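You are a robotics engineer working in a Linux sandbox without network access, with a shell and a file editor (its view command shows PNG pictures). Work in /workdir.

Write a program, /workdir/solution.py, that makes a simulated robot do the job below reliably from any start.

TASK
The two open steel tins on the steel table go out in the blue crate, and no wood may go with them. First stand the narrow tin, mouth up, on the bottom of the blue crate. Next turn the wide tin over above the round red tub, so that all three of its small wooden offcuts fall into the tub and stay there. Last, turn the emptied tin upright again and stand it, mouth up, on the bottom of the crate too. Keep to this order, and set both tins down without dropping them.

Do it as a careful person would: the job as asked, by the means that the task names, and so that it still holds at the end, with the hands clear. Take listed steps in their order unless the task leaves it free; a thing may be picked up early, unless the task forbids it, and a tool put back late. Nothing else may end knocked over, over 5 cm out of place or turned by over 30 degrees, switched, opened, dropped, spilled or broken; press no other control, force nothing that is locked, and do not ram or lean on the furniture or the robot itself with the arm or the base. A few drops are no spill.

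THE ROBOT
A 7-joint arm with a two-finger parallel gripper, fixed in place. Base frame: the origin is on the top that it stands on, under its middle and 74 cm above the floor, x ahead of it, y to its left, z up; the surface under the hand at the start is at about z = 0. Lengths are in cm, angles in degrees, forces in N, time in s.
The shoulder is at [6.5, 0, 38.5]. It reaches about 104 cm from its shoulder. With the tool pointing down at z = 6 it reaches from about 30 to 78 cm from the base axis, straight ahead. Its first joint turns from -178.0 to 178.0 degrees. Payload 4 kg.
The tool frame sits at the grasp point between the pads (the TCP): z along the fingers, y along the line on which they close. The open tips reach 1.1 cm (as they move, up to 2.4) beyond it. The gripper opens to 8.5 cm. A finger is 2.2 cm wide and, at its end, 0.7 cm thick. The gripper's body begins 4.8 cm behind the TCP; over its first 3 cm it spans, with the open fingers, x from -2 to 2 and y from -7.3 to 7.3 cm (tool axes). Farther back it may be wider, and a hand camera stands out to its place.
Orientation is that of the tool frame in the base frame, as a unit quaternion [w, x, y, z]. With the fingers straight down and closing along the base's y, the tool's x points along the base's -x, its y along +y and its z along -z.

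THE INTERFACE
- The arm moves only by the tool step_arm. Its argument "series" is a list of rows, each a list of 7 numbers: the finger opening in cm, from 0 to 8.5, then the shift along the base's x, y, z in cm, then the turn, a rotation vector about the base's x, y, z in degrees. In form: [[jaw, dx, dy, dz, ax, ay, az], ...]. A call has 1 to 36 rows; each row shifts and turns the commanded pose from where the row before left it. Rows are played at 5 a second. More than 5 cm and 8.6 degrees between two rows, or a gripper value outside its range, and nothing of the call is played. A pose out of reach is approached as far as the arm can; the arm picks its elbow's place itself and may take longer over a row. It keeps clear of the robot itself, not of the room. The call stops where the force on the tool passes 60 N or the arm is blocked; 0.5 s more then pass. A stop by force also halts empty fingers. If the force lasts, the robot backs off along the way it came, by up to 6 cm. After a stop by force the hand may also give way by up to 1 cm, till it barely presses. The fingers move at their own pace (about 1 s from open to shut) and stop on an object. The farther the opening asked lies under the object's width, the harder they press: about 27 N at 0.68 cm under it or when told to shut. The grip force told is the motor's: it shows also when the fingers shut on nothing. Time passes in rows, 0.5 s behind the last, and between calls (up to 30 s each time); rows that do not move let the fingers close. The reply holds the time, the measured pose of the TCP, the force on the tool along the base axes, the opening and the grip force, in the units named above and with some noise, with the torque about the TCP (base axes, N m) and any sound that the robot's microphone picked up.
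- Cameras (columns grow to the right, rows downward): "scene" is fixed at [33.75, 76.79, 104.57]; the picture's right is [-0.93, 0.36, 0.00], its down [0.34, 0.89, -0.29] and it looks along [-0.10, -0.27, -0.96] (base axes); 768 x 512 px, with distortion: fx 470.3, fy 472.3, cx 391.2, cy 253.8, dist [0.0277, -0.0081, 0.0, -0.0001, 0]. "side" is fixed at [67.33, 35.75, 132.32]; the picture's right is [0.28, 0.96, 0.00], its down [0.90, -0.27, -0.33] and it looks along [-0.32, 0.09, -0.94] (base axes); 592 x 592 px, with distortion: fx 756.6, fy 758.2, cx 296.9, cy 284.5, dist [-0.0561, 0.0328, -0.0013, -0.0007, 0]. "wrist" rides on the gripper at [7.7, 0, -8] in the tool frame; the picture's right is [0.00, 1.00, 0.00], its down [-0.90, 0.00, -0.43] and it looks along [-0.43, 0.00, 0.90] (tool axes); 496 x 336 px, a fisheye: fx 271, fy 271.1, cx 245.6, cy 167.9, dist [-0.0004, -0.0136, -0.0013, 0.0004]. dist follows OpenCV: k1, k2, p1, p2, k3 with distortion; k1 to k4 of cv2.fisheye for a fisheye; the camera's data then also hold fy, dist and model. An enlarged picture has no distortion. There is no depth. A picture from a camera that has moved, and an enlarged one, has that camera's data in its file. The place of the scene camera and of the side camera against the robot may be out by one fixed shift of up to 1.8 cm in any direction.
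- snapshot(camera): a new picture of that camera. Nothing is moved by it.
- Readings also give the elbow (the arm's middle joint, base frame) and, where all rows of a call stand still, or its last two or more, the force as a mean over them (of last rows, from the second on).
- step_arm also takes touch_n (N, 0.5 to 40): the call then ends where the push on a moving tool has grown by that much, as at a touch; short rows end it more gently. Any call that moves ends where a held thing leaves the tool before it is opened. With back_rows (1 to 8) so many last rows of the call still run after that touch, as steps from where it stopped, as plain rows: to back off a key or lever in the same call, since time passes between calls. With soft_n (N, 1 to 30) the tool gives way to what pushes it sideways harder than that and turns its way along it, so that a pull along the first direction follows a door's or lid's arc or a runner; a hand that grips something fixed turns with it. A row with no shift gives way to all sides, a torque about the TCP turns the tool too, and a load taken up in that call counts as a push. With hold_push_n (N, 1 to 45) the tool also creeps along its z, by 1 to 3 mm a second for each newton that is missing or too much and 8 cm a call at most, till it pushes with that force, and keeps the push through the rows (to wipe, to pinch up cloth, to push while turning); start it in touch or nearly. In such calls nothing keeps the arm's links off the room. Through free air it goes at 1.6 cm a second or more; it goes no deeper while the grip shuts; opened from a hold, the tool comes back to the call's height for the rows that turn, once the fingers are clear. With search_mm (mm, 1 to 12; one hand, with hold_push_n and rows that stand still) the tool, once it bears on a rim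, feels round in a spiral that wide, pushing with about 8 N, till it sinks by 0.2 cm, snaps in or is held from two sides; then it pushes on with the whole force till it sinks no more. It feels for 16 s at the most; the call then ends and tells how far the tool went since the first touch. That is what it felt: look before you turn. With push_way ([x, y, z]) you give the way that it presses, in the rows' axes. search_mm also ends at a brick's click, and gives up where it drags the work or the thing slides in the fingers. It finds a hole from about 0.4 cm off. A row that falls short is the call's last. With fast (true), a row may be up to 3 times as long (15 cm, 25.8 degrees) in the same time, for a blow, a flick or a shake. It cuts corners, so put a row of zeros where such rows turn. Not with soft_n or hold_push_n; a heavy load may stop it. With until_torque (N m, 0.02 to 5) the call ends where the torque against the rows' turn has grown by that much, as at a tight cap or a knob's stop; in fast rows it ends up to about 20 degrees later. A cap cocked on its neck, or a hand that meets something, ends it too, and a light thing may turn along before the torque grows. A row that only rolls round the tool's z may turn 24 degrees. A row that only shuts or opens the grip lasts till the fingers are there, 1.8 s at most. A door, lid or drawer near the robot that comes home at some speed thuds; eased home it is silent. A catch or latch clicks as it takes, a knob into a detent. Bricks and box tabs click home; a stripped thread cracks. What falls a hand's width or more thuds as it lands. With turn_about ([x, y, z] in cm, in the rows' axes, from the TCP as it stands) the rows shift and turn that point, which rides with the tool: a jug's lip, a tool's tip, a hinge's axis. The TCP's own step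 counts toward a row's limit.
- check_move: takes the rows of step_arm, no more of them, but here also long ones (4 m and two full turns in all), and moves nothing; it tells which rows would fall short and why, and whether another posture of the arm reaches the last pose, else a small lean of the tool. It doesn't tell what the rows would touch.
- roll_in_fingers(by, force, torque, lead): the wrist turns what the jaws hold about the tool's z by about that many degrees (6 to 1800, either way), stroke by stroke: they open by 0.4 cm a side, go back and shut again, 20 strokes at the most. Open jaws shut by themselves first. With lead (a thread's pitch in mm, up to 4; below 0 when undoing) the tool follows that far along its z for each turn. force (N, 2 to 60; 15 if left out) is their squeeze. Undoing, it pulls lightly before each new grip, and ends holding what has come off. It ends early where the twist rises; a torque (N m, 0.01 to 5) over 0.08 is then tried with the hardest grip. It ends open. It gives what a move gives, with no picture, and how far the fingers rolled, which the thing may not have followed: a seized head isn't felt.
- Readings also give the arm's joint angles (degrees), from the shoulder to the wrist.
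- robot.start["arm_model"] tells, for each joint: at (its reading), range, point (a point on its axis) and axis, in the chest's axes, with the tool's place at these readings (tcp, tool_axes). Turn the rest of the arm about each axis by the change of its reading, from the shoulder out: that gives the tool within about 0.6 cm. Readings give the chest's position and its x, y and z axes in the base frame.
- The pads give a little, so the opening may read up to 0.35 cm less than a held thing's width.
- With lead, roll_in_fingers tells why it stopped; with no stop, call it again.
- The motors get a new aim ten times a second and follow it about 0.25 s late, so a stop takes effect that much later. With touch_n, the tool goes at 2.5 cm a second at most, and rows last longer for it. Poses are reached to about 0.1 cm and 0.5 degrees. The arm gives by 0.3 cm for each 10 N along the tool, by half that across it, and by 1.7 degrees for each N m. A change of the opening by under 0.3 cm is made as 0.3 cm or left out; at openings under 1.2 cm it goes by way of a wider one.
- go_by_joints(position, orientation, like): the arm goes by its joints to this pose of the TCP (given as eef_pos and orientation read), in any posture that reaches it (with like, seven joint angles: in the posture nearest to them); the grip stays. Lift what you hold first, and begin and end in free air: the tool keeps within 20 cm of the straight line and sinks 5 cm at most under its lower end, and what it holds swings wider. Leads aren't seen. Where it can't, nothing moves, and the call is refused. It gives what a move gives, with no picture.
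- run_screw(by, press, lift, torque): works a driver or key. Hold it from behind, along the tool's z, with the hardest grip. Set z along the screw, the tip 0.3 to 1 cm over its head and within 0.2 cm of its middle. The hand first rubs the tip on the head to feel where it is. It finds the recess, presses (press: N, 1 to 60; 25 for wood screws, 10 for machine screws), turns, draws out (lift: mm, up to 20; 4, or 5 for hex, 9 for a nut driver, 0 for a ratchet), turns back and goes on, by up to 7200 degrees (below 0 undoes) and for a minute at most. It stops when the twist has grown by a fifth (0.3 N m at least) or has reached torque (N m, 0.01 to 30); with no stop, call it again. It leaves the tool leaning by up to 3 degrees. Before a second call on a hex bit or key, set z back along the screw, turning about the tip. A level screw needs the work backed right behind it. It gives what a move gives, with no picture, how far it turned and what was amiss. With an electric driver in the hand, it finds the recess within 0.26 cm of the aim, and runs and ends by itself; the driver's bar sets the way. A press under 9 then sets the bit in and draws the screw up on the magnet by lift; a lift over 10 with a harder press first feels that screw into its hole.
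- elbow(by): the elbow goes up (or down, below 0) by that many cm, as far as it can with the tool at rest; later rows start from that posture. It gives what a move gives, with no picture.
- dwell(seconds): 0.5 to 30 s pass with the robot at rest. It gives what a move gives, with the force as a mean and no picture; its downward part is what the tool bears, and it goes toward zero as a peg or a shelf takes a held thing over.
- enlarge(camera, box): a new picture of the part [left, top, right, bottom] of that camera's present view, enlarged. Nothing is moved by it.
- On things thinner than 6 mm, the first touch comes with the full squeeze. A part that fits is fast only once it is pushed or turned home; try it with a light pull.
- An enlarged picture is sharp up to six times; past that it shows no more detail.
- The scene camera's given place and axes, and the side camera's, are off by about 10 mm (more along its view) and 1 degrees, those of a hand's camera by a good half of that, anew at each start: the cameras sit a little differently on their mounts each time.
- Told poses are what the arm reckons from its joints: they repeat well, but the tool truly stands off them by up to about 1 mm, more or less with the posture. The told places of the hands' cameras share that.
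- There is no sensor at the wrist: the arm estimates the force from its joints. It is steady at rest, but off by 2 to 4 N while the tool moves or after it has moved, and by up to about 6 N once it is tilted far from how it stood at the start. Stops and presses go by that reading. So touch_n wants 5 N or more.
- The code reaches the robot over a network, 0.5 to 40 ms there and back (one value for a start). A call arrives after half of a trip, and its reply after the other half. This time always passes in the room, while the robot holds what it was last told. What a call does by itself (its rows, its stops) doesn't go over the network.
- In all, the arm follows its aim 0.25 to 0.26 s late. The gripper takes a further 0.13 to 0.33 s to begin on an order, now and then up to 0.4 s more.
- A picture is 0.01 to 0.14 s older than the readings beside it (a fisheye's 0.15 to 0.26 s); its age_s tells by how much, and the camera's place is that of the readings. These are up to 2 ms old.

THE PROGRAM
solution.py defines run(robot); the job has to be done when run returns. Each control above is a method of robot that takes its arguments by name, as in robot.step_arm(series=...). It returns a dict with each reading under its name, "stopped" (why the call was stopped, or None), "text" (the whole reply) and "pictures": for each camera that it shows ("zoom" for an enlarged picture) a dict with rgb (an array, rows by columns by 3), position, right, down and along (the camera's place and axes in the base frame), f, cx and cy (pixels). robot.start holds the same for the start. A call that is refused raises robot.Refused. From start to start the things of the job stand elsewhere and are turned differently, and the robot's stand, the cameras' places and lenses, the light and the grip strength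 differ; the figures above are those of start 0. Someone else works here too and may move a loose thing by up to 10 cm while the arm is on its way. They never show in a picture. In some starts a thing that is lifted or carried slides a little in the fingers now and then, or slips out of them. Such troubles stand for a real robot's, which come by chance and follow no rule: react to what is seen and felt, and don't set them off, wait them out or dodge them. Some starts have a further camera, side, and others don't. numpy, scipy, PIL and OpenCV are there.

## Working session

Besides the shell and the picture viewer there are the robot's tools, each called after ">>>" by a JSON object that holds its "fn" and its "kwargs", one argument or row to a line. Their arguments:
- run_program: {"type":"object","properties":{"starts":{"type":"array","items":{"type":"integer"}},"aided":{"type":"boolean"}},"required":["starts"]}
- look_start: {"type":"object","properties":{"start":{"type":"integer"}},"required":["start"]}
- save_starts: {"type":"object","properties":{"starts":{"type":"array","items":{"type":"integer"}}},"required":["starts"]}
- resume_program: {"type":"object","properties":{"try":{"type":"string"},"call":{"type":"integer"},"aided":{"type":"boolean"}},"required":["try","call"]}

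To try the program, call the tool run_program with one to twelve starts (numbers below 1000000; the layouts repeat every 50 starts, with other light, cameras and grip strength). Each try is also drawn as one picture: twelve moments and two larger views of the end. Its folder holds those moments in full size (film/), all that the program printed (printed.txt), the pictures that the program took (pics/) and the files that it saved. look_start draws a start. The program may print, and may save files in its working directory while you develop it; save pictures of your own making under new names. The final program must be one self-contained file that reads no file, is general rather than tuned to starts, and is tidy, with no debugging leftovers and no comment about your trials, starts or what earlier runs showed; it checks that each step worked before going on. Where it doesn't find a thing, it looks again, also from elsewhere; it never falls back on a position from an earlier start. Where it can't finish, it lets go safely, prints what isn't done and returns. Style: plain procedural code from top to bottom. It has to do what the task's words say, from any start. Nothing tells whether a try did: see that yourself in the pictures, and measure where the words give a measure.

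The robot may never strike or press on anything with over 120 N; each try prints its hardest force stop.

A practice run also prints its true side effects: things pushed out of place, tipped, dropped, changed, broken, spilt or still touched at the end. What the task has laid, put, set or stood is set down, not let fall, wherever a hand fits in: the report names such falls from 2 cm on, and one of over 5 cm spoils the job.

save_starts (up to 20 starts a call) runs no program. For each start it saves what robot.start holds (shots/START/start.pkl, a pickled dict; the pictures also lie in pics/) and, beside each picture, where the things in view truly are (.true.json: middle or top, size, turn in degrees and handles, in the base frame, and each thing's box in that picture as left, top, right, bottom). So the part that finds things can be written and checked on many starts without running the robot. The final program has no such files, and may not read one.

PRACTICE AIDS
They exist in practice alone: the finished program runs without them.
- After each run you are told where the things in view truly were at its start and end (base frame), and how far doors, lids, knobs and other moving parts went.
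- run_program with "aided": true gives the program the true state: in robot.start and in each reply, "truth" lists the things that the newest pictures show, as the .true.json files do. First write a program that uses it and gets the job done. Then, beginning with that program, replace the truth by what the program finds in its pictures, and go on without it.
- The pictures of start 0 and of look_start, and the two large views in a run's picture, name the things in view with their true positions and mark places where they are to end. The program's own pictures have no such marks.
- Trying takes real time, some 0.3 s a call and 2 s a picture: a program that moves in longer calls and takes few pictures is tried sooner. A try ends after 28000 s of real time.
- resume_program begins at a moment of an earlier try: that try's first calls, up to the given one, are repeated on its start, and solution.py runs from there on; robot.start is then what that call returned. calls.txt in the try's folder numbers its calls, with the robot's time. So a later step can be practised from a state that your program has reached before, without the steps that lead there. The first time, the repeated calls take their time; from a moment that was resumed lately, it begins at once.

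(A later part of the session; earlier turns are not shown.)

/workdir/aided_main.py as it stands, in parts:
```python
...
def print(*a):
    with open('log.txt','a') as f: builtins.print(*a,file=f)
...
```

>>> {"fn": "run_program", "kwargs": {
  "starts": [7048,1498,1150,1198,1089,1139,1448,1398]
}}

```text
start 7048: the program ran to its end; ended at 197 s after 147 calls; force stops 0; side effects: none; picture: runs/031_start7048/film.png
truly, at the start (base frame, cm): screw tin middle [49.5, 41.7, 4.5], turned 71.0 degrees; good crate top [42.0, 86.0, 1.2], turned -90.0 degrees; offcut tin middle [17.8, 75.4, 3.8], turned -81.0 degrees; red kit tub middle [0.5, 65.5, 2.5], turned 135.0 degrees; beech offcut middle [15.7, 75.6, 1.1], turned -81.0 degrees; beech offcut middle [17.8, 75.4, 1.1], turned -81.0 degrees; beech offcut middle [20.0, 75.2, 1.1], turned -81.0 degrees
truly, at the end (base frame, cm): screw tin middle [40.1, 89.2, 5.7], turned -169.0 degrees; good crate top [42.0, 86.0, 1.2], turned -90.0 degrees; offcut tin middle [46.8, 77.3, 5.0], turned -168.0 degrees; red kit tub middle [0.8, 65.5, 2.5], turned 136.0 degrees; beech offcut middle [3.1, 66.4, 1.1], turned -122.0 degrees; beech offcut middle [1.0, 62.3, 1.3], turned 15.0 degrees; beech offcut middle [4.7, 64.9, 2.4], turned 156.0 degrees; blue crate middle [42.0, 86.0, 8.5], turned -90.0 degrees
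truly, parts that move: lane A step key slides from 0 (shut) to 5 (open) mm: -0 at the start, -0 to -0 on the way, -0 at the end; lane B step key slides from 0 (shut) to 5 (open) mm: -0 at the start, -0 to -0 on the way, -0 at the end; main switch turns from 0 (shut) to 90 (open) degrees: 90 at the start, 90 to 90 on the way, 90 at the end; lane C step key slides from 0 (shut) to 5 (open) mm: -0 at the start, -0 to -0 on the way, -0 at the end; lane D step key slides from 0 (shut) to 5 (open) mm: -0 at the start, -0 to -0 on the way, -0 at the end; mode switch turns from 0 (shut) to 60 (open) degrees: 0 at the start, 0 to 0 on the way, 0 at the end; reset key slides from 0 (shut) to 5 (open) mm: -0 at the start, -0 to -0 on the way, -0 at the end; side conveyor step key slides from 0 (shut) to 5 (open) mm: -0 at the start, -0 to -0 on the way, -0 at the end
Done.

start 1498: the program ran to its end; ended at 195 s after 145 calls; force stops 0; side effects: none; picture: runs/031_start1498/film.png
truly, at the start (base frame, cm): screw tin middle [49.5, 41.7, 4.5], turned 71.0 degrees; good crate top [42.0, 86.0, 1.2], turned -90.0 degrees; offcut tin middle [17.8, 75.4, 3.8], turned -81.0 degrees; red kit tub middle [0.5, 65.5, 2.5], turned 135.0 degrees; beech offcut middle [15.7, 75.6, 1.1], turned -81.0 degrees; beech offcut middle [17.8, 75.4, 1.1], turned -81.0 degrees; beech offcut middle [20.0, 75.2, 1.1], turned -81.0 degrees
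truly, at the end (base frame, cm): screw tin middle [40.3, 89.2, 5.7], turned -169.0 degrees; good crate top [42.0, 86.0, 1.2], turned -90.0 degrees; offcut tin middle [48.3, 77.1, 5.0], turned -165.0 degrees; red kit tub middle [0.7, 65.4, 2.5], turned 136.0 degrees; beech offcut middle [-1.8, 64.9, 1.1], turned 32.0 degrees; beech offcut middle [2.1, 62.2, 2.4], turned 106.0 degrees; beech offcut middle [2.6, 66.1, 1.1], turned -73.0 degrees; blue crate middle [42.0, 86.0, 8.5], turned -90.0 degrees
truly, parts that move: main switch turns from 0 (shut) to 90 (open) degrees: 90 at the start, 90 to 90 on the way, 90 at the end; lane A step key slides from 0 (shut) to 5 (open) mm: -0 at the start, -0 to -0 on the way, -0 at the end; lane B step key slides from 0 (shut) to 5 (open) mm: -0 at the start, -0 to -0 on the way, -0 at the end; lane C step key slides from 0 (shut) to 5 (open) mm: -0 at the start, -0 to -0 on the way, -0 at the end; mode switch turns from 0 (shut) to 60 (open) degrees: 0 at the start, 0 to 0 on the way, 0 at the end; lane D step key slides from 0 (shut) to 5 (open) mm: -0 at the start, -0 to -0 on the way, -0 at the end; reset key slides from 0 (shut) to 5 (open) mm: -0 at the start, -0 to -0 on the way, -0 at the end; side conveyor step key slides from 0 (shut) to 5 (open) mm: -0 at the start, -0 to -0 on the way, -0 at the end
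Done.

start 1150: the program ran to its end; ended at 192 s after 144 calls; force stops 0; side effects: none; picture: runs/031_start1150/film.png
truly, at the start (base frame, cm): screw tin middle [49.9, 43.4, 4.5], turned 12.0 degrees; good crate top [34.8, 75.0, 1.2], turned -116.0 degrees; offcut tin middle [26.7, 39.6, 3.8], turned 148.0 degrees; red kit tub middle [1.6, 62.1, 2.5], turned -158.0 degrees; beech offcut middle [28.2, 41.1, 1.1], turned 148.0 degrees; beech offcut middle [26.7, 39.6, 1.1], turned 148.0 degrees; beech offcut middle [25.2, 38.1, 1.1], turned 148.0 degrees
truly, at the end (base frame, cm): screw tin middle [35.0, 67.9, 5.7], turned 60.0 degrees; good crate top [34.8, 75.0, 1.2], turned -116.0 degrees; offcut tin middle [41.1, 78.6, 5.0], turned 61.0 degrees; red kit tub middle [1.8, 61.7, 2.5], turned -158.0 degrees; beech offcut middle [-0.5, 63.1, 1.1], turned 60.0 degrees; beech offcut middle [1.1, 59.3, 2.0], turned 46.0 degrees; beech offcut middle [4.2, 61.3, 1.1], turned 30.0 degrees; blue crate middle [34.8, 75.0, 8.5], turned -116.0 degrees
truly, parts that move: lane A step key slides from 0 (shut) to 5 (open) mm: -0 at the start, -0 to -0 on the way, -0 at the end; lane B step key slides from 0 (shut) to 5 (open) mm: -0 at the start, -0 to -0 on the way, -0 at the end; main switch turns from 0 (shut) to 90 (open) degrees: 90 at the start, 90 to 90 on the way, 90 at the end; lane C step key slides from 0 (shut) to 5 (open) mm: -0 at the start, -0 to -0 on the way, -0 at the end; mode switch turns from 0 (shut) to 60 (open) degrees: 0 at the start, 0 to 0 on the way, 0 at the end; lane D step key slides from 0 (shut) to 5 (open) mm: -0 at the start, -0 to -0 on the way, -0 at the end
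Done.

start 1198: the program ran to its end; ended at 212 s after 152 calls; force stops 0; side effects: none; picture: runs/031_start1198/film.png
truly, at the start (base frame, cm): screw tin middle [49.5, 41.7, 4.5], turned 71.0 degrees; good crate top [42.0, 86.0, 1.2], turned -90.0 degrees; offcut tin middle [17.8, 75.4, 3.8], turned -81.0 degrees; red kit tub middle [0.5, 65.5, 2.5], turned 135.0 degrees; beech offcut middle [15.7, 75.6, 1.1], turned -81.0 degrees; beech offcut middle [17.8, 75.4, 1.1], turned -81.0 degrees; beech offcut middle [20.0, 75.2, 1.1], turned -81.0 degrees
truly, at the end (base frame, cm): screw tin middle [37.3, 87.8, 5.7], turned -163.0 degrees; good crate top [42.0, 86.0, 1.2], turned -90.0 degrees; offcut tin middle [48.4, 77.3, 5.0], turned -142.0 degrees; red kit tub middle [0.9, 65.4, 2.5], turned 136.0 degrees; beech offcut middle [3.3, 66.5, 1.1], turned -160.0 degrees; beech offcut middle [-0.8, 67.3, 2.4], turned -2.0 degrees; beech offcut middle [1.0, 63.2, 1.3], turned -66.0 degrees; blue crate middle [42.0, 86.0, 8.5], turned -90.0 degrees
truly, parts that move: lane A step key slides from 0 (shut) to 5 (open) mm: -0 at the start, -0 to -0 on the way, -0 at the end; lane B step key slides from 0 (shut) to 5 (open) mm: -0 at the start, -0 to -0 on the way, -0 at the end; main switch turns from 0 (shut) to 90 (open) degrees: 90 at the start, 90 to 90 on the way, 90 at the end; lane C step key slides from 0 (shut) to 5 (open) mm: -0 at the start, -0 to -0 on the way, -0 at the end; lane D step key slides from 0 (shut) to 5 (open) mm: -0 at the start, -0 to -0 on the way, -0 at the end; mode switch turns from 0 (shut) to 60 (open) degrees: 0 at the start, 0 to 0 on the way, 0 at the end; reset key slides from 0 (shut) to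 5 (open) mm: -0 at the start, -0 to -0 on the way, -0 at the end; side conveyor step key slides from 0 (shut) to 5 (open) mm: -0 at the start, -0 to -0 on the way, -0 at the end
Done.

start 1089: the program ran to its end; ended at 189 s after 144 calls; force stops 0; side effects: none; picture: runs/031_start1089/film.png
truly, at the start (base frame, cm): screw tin middle [35.2, 32.8, 4.5], turned -59.0 degrees; good crate top [35.2, 80.2, 1.2], turned -5.0 degrees; offcut tin middle [39.0, 49.4, 3.8], turned 63.0 degrees; red kit tub middle [2.8, 54.0, 2.5], turned 111.0 degrees; beech offcut middle [40.7, 48.0, 1.1], turned 63.0 degrees; beech offcut middle [39.0, 49.4, 1.1], turned 63.0 degrees; beech offcut middle [37.4, 50.8, 1.1], turned 63.0 degrees
truly, at the end (base frame, cm): screw tin middle [24.0, 85.9, 5.7], turned -138.0 degrees; good crate top [35.2, 80.2, 1.2], turned -5.0 degrees; offcut tin middle [42.0, 79.5, 5.0], turned 0.0 degrees; red kit tub middle [3.6, 53.7, 2.5], turned 112.0 degrees; beech offcut middle [1.8, 54.1, 1.1], turned 9.0 degrees; beech offcut middle [2.6, 51.5, 1.1], turned -139.0 degrees; beech offcut middle [4.9, 56.8, 1.1], turned 157.0 degrees; blue crate middle [35.2, 80.2, 8.5], turned -5.0 degrees
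truly, parts that move: lane A step key slides from 0 (shut) to 5 (open) mm: -0 at the start, -0 to -0 on the way, -0 at the end; main switch turns from 0 (shut) to 90 (open) degrees: 90 at the start, 90 to 90 on the way, 90 at the end; lane B step key slides from 0 (shut) to 5 (open) mm: -0 at the start, -0 to -0 on the way, -0 at the end; lane C step key slides from 0 (shut) to 5 (open) mm: -0 at the start, -0 to -0 on the way, -0 at the end; mode switch turns from 0 (shut) to 60 (open) degrees: 0 at the start, 0 to 0 on the way, 0 at the end; lane D step key slides from 0 (shut) to 5 (open) mm: -0 at the start, -0 to -0 on the way, -0 at the end; reset key slides from 0 (shut) to 5 (open) mm: -0 at the start, -0 to -0 on the way, -0 at the end; side conveyor step key slides from 0 (shut) to 5 (open) mm: -0 at the start, -0 to -0 on the way, -0 at the end
Done.

start 1139: the program ran to its end; ended at 191 s after 145 calls; force stops 0; side effects: none; picture: runs/031_start1139/film.png
truly, at the start (base frame, cm): screw tin middle [35.2, 32.8, 4.5], turned -59.0 degrees; good crate top [35.2, 80.2, 1.2], turned -5.0 degrees; offcut tin middle [39.0, 49.4, 3.8], turned 63.0 degrees; red kit tub middle [2.8, 54.0, 2.5], turned 111.0 degrees; beech offcut middle [40.7, 48.0, 1.1], turned 63.0 degrees; beech offcut middle [39.0, 49.4, 1.1], turned 63.0 degrees; beech offcut middle [37.4, 50.8, 1.1], turned 63.0 degrees
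truly, at the end (base frame, cm): screw tin middle [26.8, 82.7, 5.7], turned 158.0 degrees; good crate top [35.2, 80.2, 1.2], turned -5.0 degrees; offcut tin middle [44.9, 78.3, 5.0], turned -58.0 degrees; red kit tub middle [2.9, 54.0, 2.5], turned 111.0 degrees; beech offcut middle [5.8, 53.4, 1.1], turned -120.0 degrees; beech offcut middle [0.5, 55.0, 1.3], turned 141.0 degrees; beech offcut middle [3.5, 53.9, 1.3], turned -126.0 degrees; blue crate middle [35.2, 80.2, 8.5], turned -5.0 degrees
truly, parts that move: lane A step key slides from 0 (shut) to 5 (open) mm: -0 at the start, -0 to -0 on the way, -0 at the end; main switch turns from 0 (shut) to 90 (open) degrees: 90 at the start, 90 to 90 on the way, 90 at the end; lane B step key slides from 0 (shut) to 5 (open) mm: -0 at the start, -0 to -0 on the way, -0 at the end; lane C step key slides from 0 (shut) to 5 (open) mm: -0 at the start, -0 to -0 on the way, -0 at the end; mode switch turns from 0 (shut) to 60 (open) degrees: 0 at the start, 0 to 0 on the way, 0 at the end; lane D step key slides from 0 (shut) to 5 (open) mm: -0 at the start, -0 to -0 on the way, -0 at the end; reset key slides from 0 (shut) to 5 (open) mm: -0 at the start, -0 to -0 on the way, -0 at the end; side conveyor step key slides from 0 (shut) to 5 (open) mm: -0 at the start, -0 to -0 on the way, -0 at the end
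Done.

start 1448: the program ran to its end; ended at 200 s after 145 calls; force stops 0; side effects: none; picture: runs/031_start1448/film.png
truly, at the start (base frame, cm): screw tin middle [49.5, 41.7, 4.5], turned 71.0 degrees; good crate top [42.0, 86.0, 1.2], turned -90.0 degrees; offcut tin middle [17.8, 75.4, 3.8], turned -81.0 degrees; red kit tub middle [0.5, 65.5, 2.5], turned 135.0 degrees; beech offcut middle [15.6, 75.6, 1.1], turned -81.0 degrees; beech offcut middle [17.8, 75.4, 1.1], turned -81.0 degrees; beech offcut middle [20.0, 75.2, 1.1], turned -81.0 degrees
truly, at the end (base frame, cm): screw tin middle [40.4, 89.2, 5.7], turned -169.0 degrees; good crate top [42.0, 86.0, 1.2], turned -90.0 degrees; offcut tin middle [48.6, 77.2, 5.0], turned -130.0 degrees; red kit tub middle [0.6, 65.5, 2.5], turned 136.0 degrees; beech offcut middle [3.8, 64.7, 1.1], turned -109.0 degrees; beech offcut middle [1.7, 67.8, 1.3], turned -131.0 degrees; beech offcut middle [-1.4, 64.0, 1.1], turned 0.0 degrees; blue crate middle [42.0, 86.0, 8.5], turned -90.0 degrees
truly, parts that move: lane A step key slides from 0 (shut) to 5 (open) mm: -0 at the start, -0 to -0 on the way, -0 at the end; main switch turns from 0 (shut) to 90 (open) degrees: 90 at the start, 90 to 90 on the way, 90 at the end; lane B step key slides from 0 (shut) to 5 (open) mm: -0 at the start, -0 to -0 on the way, -0 at the end; mode switch turns from 0 (shut) to 60 (open) degrees: 0 at the start, 0 to 0 on the way, 0 at the end; lane C step key slides from 0 (shut) to 5 (open) mm: -0 at the start, -0 to -0 on the way, -0 at the end; lane D step key slides from 0 (shut) to 5 (open) mm: -0 at the start, -0 to -0 on the way, -0 at the end; reset key slides from 0 (shut) to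 5 (open) mm: -0 at the start, -0 to -0 on the way, -0 at the end; side conveyor step key slides from 0 (shut) to 5 (open) mm: -0 at the start, -0 to -0 on the way, -0 at the end
Done.

start 1398: the program ran to its end; ended at 202 s after 145 calls; force stops 0; side effects: none; picture: runs/031_start1398/film.png
truly, at the start (base frame, cm): screw tin middle [49.5, 41.7, 4.5], turned 71.0 degrees; good crate top [42.0, 86.0, 1.2], turned -90.0 degrees; offcut tin middle [17.8, 75.4, 3.8], turned -81.0 degrees; red kit tub middle [0.5, 65.5, 2.5], turned 135.0 degrees; beech offcut middle [15.7, 75.6, 1.1], turned -81.0 degrees; beech offcut middle [17.8, 75.4, 1.1], turned -81.0 degrees; beech offcut middle [20.0, 75.2, 1.1], turned -81.0 degrees
truly, at the end (base frame, cm): screw tin middle [37.1, 87.9, 5.7], turned -167.0 degrees; good crate top [42.0, 86.0, 1.2], turned -90.0 degrees; offcut tin middle [48.2, 77.4, 5.0], turned -168.0 degrees; red kit tub middle [1.0, 65.0, 2.5], turned 137.0 degrees; beech offcut middle [2.5, 65.2, 1.3], turned 74.0 degrees; beech offcut middle [4.1, 63.7, 1.1], turned -113.0 degrees; beech offcut middle [1.6, 61.7, 2.5], turned 124.0 degrees; blue crate middle [42.0, 86.0, 8.5], turned -90.0 degrees
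truly, parts that move: lane A step key slides from 0 (shut) to 5 (open) mm: -0 at the start, -0 to -0 on the way, -0 at the end; main switch turns from 0 (shut) to 90 (open) degrees: 90 at the start, 90 to 90 on the way, 90 at the end; lane B step key slides from 0 (shut) to 5 (open) mm: -0 at the start, -0 to -0 on the way, -0 at the end; lane C step key slides from 0 (shut) to 5 (open) mm: -0 at the start, -0 to -0 on the way, -0 at the end; mode switch turns from 0 (shut) to 60 (open) degrees: 0 at the start, 0 to 0 on the way, 0 at the end; lane D step key slides from 0 (shut) to 5 (open) mm: -0 at the start, -0 to -0 on the way, -0 at the end; reset key slides from 0 (shut) to 5 (open) mm: -0 at the start, -0 to -0 on the way, -0 at the end; side conveyor step key slides from 0 (shut) to 5 (open) mm: -0 at the start, -0 to -0 on the way, -0 at the end
Done.
```

```bash
cd /workdir && wc -l solution.py final.py && for d in runs/031_*; do echo "== $d"; grep -E "unwind|go_by|plan_errand|calibrate|offcuts_in|STOP" $d/log.txt | grep -v "touch\|push on" | cut -c1-170; done; python3 - <<'E'
import re
s=open('/workdir/final.py').read()
for m in re.finditer(r'\n{4,}',s): print('blank run at line',s[:m.start()].count('\n')+1, repr(s[m.end():m.end()+80]))
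for m in re.finditer(r'[^\n]\n{1,2}(def |# ----)',s): print('few blanks at',s[:m.start()].count('\n')+1)
E
```

```text
  1286 solution.py
  1221 final.py
  2507 total
== runs/031_start1089
  calibrate 0.3s True n23 {'scene': [1.6, 0.5, 0.1, 0.3, 0.1, -0.8], 'wrist': [-0.1, 0.3, 0.4, -0.6, -0.3, 0.3], 'side': [1.9, 1.1, 0.7, 0.3, -1.0, 0.0]}
  plan_errand 1.9s lean 35 open 2.4 slack 2.3
   >60 step_ t86 n30 [27.  85.2 10. ] [ 82  79  31  35 -50  40  31] F [-1  0  1] o 0.92 STOP stopped in row 18: the force on the tool changed by as much as was asked; the
  plan_errand 1.9s lean 40 open 3.3 slack 2.1
   >115 step_ t165 n30 [38.3 82.2  8.8] [ 86  84  48  36 -37  34 -19] F [0 3 3] o 0.73 STOP stopped in row 22: the force on the tool changed by as much as was asked; the 
  offcuts_in_tub 0.0s 3
== runs/031_start1139
  calibrate 0.4s True n24 {'scene': [1.3, -0.1, 0.8, 1.1, 0.5, 0.1], 'wrist': [0.1, -0.1, 0.7, 0.3, -0.5, 0.1], 'side': [0.2, -0.3, -0.9, -0.3, -0.8, -0.2]}
  plan_errand 0.8s lean 35 open 8.5 slack 2.5
   >61 step_ t89 n30 [26.9 82.7  8.2] [ 62  84 -32  29   9  43  45] F [1 1 2] o 6.8 STOP stopped in row 20: the force on the tool changed by as much as was asked; the com
  plan_errand 2.0s lean 40 open 3.3 slack 2.0
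   >116 step_ t167 n30 [41.1 81.1  8.8] [ 82  82  39  36 -28  31 -19] F [-1 -2  1] o 0.72 STOP stopped in row 21: the force on the tool changed by as much as was asked; t
  offcuts_in_tub 0.0s 3
== runs/031_start1150
  calibrate 0.5s True n26 {'scene': [2.5, 0.0, 1.2, 0.8, -0.8, -0.7], 'wrist': [0.5, 0.1, -0.2, 0.2, 0.1, 0.4], 'side': [2.1, 0.5, -0.7, 0.2, -1.0, -0.1]}
  plan_errand 0.2s lean 15 open 8.5 slack 3.0
   >60 step_ t82 n30 [34.9 67.8  7.9] [ 77  70  19  50 -12  49 -29] F [ 1 -1  1] o 6.76 STOP stopped in row 19: the force on the tool changed by as much as was asked; the
  plan_errand 8.8s lean 46 open 3.3 slack 1.3
   >115 step_ t167 n30 [37.9 81.9  8.9] [  73   85  -23   32 -104  -46  100] F [ 1 -1  1] o 0.72 STOP stopped in row 21: the force on the tool changed by as much as was a
  offcuts_in_tub 0.0s 3
== runs/031_start1198
  unwind
   >21 go_by t37 n0 [26.  34.7 45. ] [54  2 -6 99  0 64  0] F [-2  0  0] o 8.53  
  calibrate 0.6s True n20 {'scene': [-0.6, -3.6, -0.5, 0.0, 0.7, -0.8], 'wrist': [0.3, 0.2, -0.0, -0.1, 0.1, -0.4], 'side': [-1.0, 2.8, 0.0, 1.0, -0.0, -0.6]}
  plan_errand 2.5s lean 45 open 2.4 slack 2.4
   >62 step_ t96 n30 [39.9 86.2 10.5] [ 64  83 -14  30  13  23   2] F [-1 -2  2] o 0.84 STOP stopped in row 23: the force on the tool changed by as much as was asked; the
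  plan_errand 7.3s lean 46 open 3.3 slack 1.9
   >123 step_ t186 n31 [45.2 80.7  9.1] [ 78  85  28  29   8  34 -54] F [-1 -1  2] o 0.68 STOP stopped in row 20: the force on the tool changed by as much as was asked; t
  offcuts_in_tub 0.0s 3
== runs/031_start1398
  calibrate 0.4s True n20 {'scene': [-1.6, 0.2, 0.4, 0.9, 0.3, 1.4], 'wrist': [-0.4, -1.1, 0.5, -0.5, 0.7, -0.2], 'side': [0.5, 0.3, -0.9, -0.0, 0.5, -0.8]}
  plan_errand 2.6s lean 45 open 2.4 slack 2.5
   >60 step_ t87 n30 [39.7 86.3 10.4] [ 65  83 -12  29  12  23   1] F [-1 -1  1] o 0.87 STOP stopped in row 23: the force on the tool changed by as much as was asked; the
  plan_errand 7.4s lean 40 open 3.3 slack 1.8
   >116 step_ t176 n30 [44.5 80.1  8.6] [ 73  81  15  34   5  30 -30] F [-2  1  1] o 0.73 STOP stopped in row 24: the force on the tool changed by as much as was asked; t
  offcuts_in_tub 0.0s 3
== runs/031_start1448
  calibrate 0.4s True n20 {'scene': [-0.1, 0.9, 0.9, 0.2, 0.7, 0.4], 'wrist': [0.2, -0.2, 0.0, -0.5, -0.2, 0.1], 'side': [-1.1, -0.8, -1.2, -0.2, 0.6, 0.1]}
  plan_errand 1.0s lean 52 open 8.5 slack 2.2
   >60 step_ t88 n31 [40.3 89.1  7.9] [ 66  90 -11  22   6  16   7] F [-1  0  2] o 6.92 STOP stopped in row 22: the force on the tool changed by as much as was asked; the
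  plan_errand 7.5s lean 46 open 3.3 slack 1.9
   >116 step_ t174 n31 [45.3 80.6  9.1] [ 78  84  25  30  13  32 -56] F [0 2 0] o 0.68 STOP stopped in row 23: the force on the tool changed by as much as was asked; the 
  offcuts_in_tub 0.0s 3
== runs/031_start1498
  calibrate 1.5s True n22 {'scene': [-1.0, 0.3, -0.0, -0.8, -0.3, 0.4], 'wrist': [-0.2, -0.3, -0.2, 0.4, -0.5, -0.1], 'side': [0.4, -1.3, -0.4, -0.3, -0.0, 0.1]}
  plan_errand 1.0s lean 52 open 8.5 slack 2.3
   >60 step_ t87 n30 [40.2 89.1  7.9] [ 64  90 -22  23  27  16  -4] F [ 1  0 -1] o 6.92 STOP stopped in row 23: the force on the tool changed by as much as was asked; the
  plan_errand 7.3s lean 46 open 3.3 slack 2.0
   >116 step_ t171 n30 [45.1 80.3  9.1] [ 82  85  40  32  -8  32 -48] F [0 2 2] o 0.72 STOP stopped in row 19: the force on the tool changed by as much as was asked; the 
  offcuts_in_tub 0.0s 3
== runs/031_start7048
  unwind
   >6 go_by t13 n0 [26.  34.6 45.1] [60  1  0 99  0 64  1] F [-1  0  1] o 8.52  
  calibrate 0.4s True n21 {'scene': [-0.3, 2.0, 0.1, 0.9, 0.5, 0.1], 'wrist': [0.4, 0.2, 0.1, -0.6, 0.4, -0.7], 'side': [-0.5, -0.1, 0.7, 0.8, 0.2, -0.2]}
  plan_errand 0.9s lean 52 open 8.5 slack 2.3
   >62 step_ t88 n31 [40.2 89.1  8. ] [ 66  90 -12  24  10  15   3] F [-2  1  2] o 6.91 STOP stopped in row 22: the force on the tool changed by as much as was asked; the
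  plan_errand 6.8s lean 46 open 3.3 slack 1.9
   >118 step_ t172 n30 [43.8 80.6  9. ] [ 82  85  38  32  -6  33 -50] F [-1  0  2] o 0.72 STOP stopped in row 22: the force on the tool changed by as much as was asked; t
  offcuts_in_tub 0.0s 3
blank run at line 961 '# ---------------------------------------------------------------- getting a vie'
few blanks at 45
few blanks at 96
few blanks at 159
few blanks at 232
few blanks at 453
few blanks at 551
few blanks at 965
few blanks at 1032
```

```bash
cd /workdir && cat f_fault.py; cat faults.txt; cat f_noside.py
```

```text
# ---- development only: injected faults, chosen in turn from /workdir/faults.txt
import os as _os
_F={}
def _once(key):
    if key in _F['on'] and key not in _F['done']:
        _F['done'].add(key); _p('!!!! FAULT',key); return True
def _shift(job,name,d,turn=0):
    w=job['world'][name].copy(); w[:2]+=d
    if name=='crate': w[2]+=turn
    job['world'][name]=w
def _drop(job):
    g=job['grip']; o=min(8.5,g['open'])
    job['robot'].step_arm(series=[[o,0,0,0,0,0,0]]*4)
    job['reading']=dict(job['robot'].step_arm(series=[[0.0,0,0,0,0,0,0]]*5),stopped='the held thing left the tool')
_lift=lift
def lift(job,z,step=3.0):
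    g=job['grip']
    if g and step==1.0:
        for h in (1,2,3,5,8):
            if _once('slip%d_%s'%(h,g['tin'])):
                P,R=tool_pose(job); move(job,P+h*UP,R,1.0); _drop(job); return False
    return _lift(job,z,step)
_pe=plan_errand
def plan_errand(job,tin):
    if _once('early_'+tin): _shift(job,tin,[6,-7])
    return _pe(job,tin)
_mv=move
def move(job,P,R,step=3.0,**o):
    import sys; fr=sys._getframe(1)
    if fr.f_code.co_name=='pick' and o.get('touch_n'):
        tin=fr.f_locals['tin']
        for k,d in (('late2_',2.0),('late4_',4.0),('late9_',9.0)):
            if _once(k+tin):
                s=d*R[:,1]*[1,1,0]; _shift(job,tin,s[:2]); _mv(job,tool_pose(job)[0]+s,R); P=P+s
    return _mv(job,P,R,step,**o)
_pl=place
def place(job):
    if _once('crate_'+job['grip']['tin']): _shift(job,'crate',[7,-6],10)
    return _pl(job)
_po=pour
def pour(job):
    if _once('tub'): _shift(job,'tub',[-6,7])
    if _once('giveup'): raise RuntimeError('injected')
    return _po(job)
_sd=set_down
def set_down(job,z):
    if _once('wall_'+job['grip']['tin']):
        P,R=tool_pose(job); c=job['world']['crate']; l=within(c,held_foot(job)); s=np.array([0,np.sign(l[1])*13.5-l[1],0])@spin(c[2]).T
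        _shift(job,'crate',s[:2]); _mv(job,P+s,R)
    return _sd(job,z)
_run3=run
def run(robot):
    k=_os.getcwd()
    import re
    m=re.search(r'start(\d+)',k)
    table=dict(l.split(':') for l in open('/workdir/faults.txt').read().split('\n') if l)
    on=table.get(m.group(1) if m else '',table.get('*','')).split()
    _F.update(on=on,done=set())
    if 'noside' in on: robot.start['pictures'].pop('side',None)
    _run3(robot)
163:late9_wide
90017:noside
90020:noside
90023:noside
90027:noside
*:
_run2=run
def run(robot):
    robot.start['pictures'].pop('side',None); _run2(robot)
```

```bash
cd /workdir && ls && cat build.sh && wc -l parts/* solution.py && tail -n 12 parts/e_know.py | cat -A | cut -c1-140
```

```text
__pycache__
aided_main.py
bluem.py
build.sh
cratet.py
cratet2.py
cratet3.py
dbg.py
dbg2.py
dbg3.py
devtail.py
evalsee.py
f_fault.py
f_noside.py
f_short.py
faults.txt
final.py
gaps.py
geo.py
handm.py
handt.py
handt2.py
iktest.py
inhand.pkl
jit.py
layouts.pkl
layouts.py
lib.py
logmont.py
map48.py
mont.py
pan.py
pan2.py
pan3.py
pan4.py
panm.py
parts
parts_v23
patches.py
pics
plantest.py
replay.py
runs
scan.py
seerep.py
seetest.py
shots
solution.py
solution_v23.py
solution_v24.py
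sp.py
start0
stress.py
stress2.py
summ.py
t.py
truthworld.py
tubs.pkl
tubs.py
tubs2.py
tubs3.py
tubt.py
woodm.py
woodt.py
#!/bin/sh
# usage: build.sh [final | faultfile ...]
cd /workdir; cat parts/[a-z]_*.py > final.py
if [ "$1" = final ]; then cp final.py solution.py; else cat final.py devtail.py "$@" > solution.py; fi
python3 -m py_compile solution.py && wc -l solution.py
    43 parts/a_head.py
   408 parts/b_plan.py
    98 parts/c_base.py
   208 parts/d_see.py
   206 parts/e_know.py
   258 parts/f_act.py
  1286 solution.py
  2507 total
    grid = level_grid(pose, radius, step, 2.0)$
    pale = np.uint8((shown(view, "red", grid) < 0.12) & (np.linalg.norm((grid - pose)[..., :2], axis=-1) < radius))$
    patches, labels = cv2.connectedComponents(pale)$
    count = 0$
    for label in range(1, patches):$
        depth = cv2.distanceTransform(np.uint8(labels == label), cv2.DIST_L2, 5) * step$
        cores = max(len(np.unique(cv2.connectedComponents(np.uint8(depth > least))[1][depth > least + 0.12]))$
                    for least in np.arange(0.4, 1.0, 0.05))$
        count += max(cores, np.searchsorted(OFFCUT_AREAS, np.count_nonzero(depth) * step ** 2))$
    return count$
$
$
```

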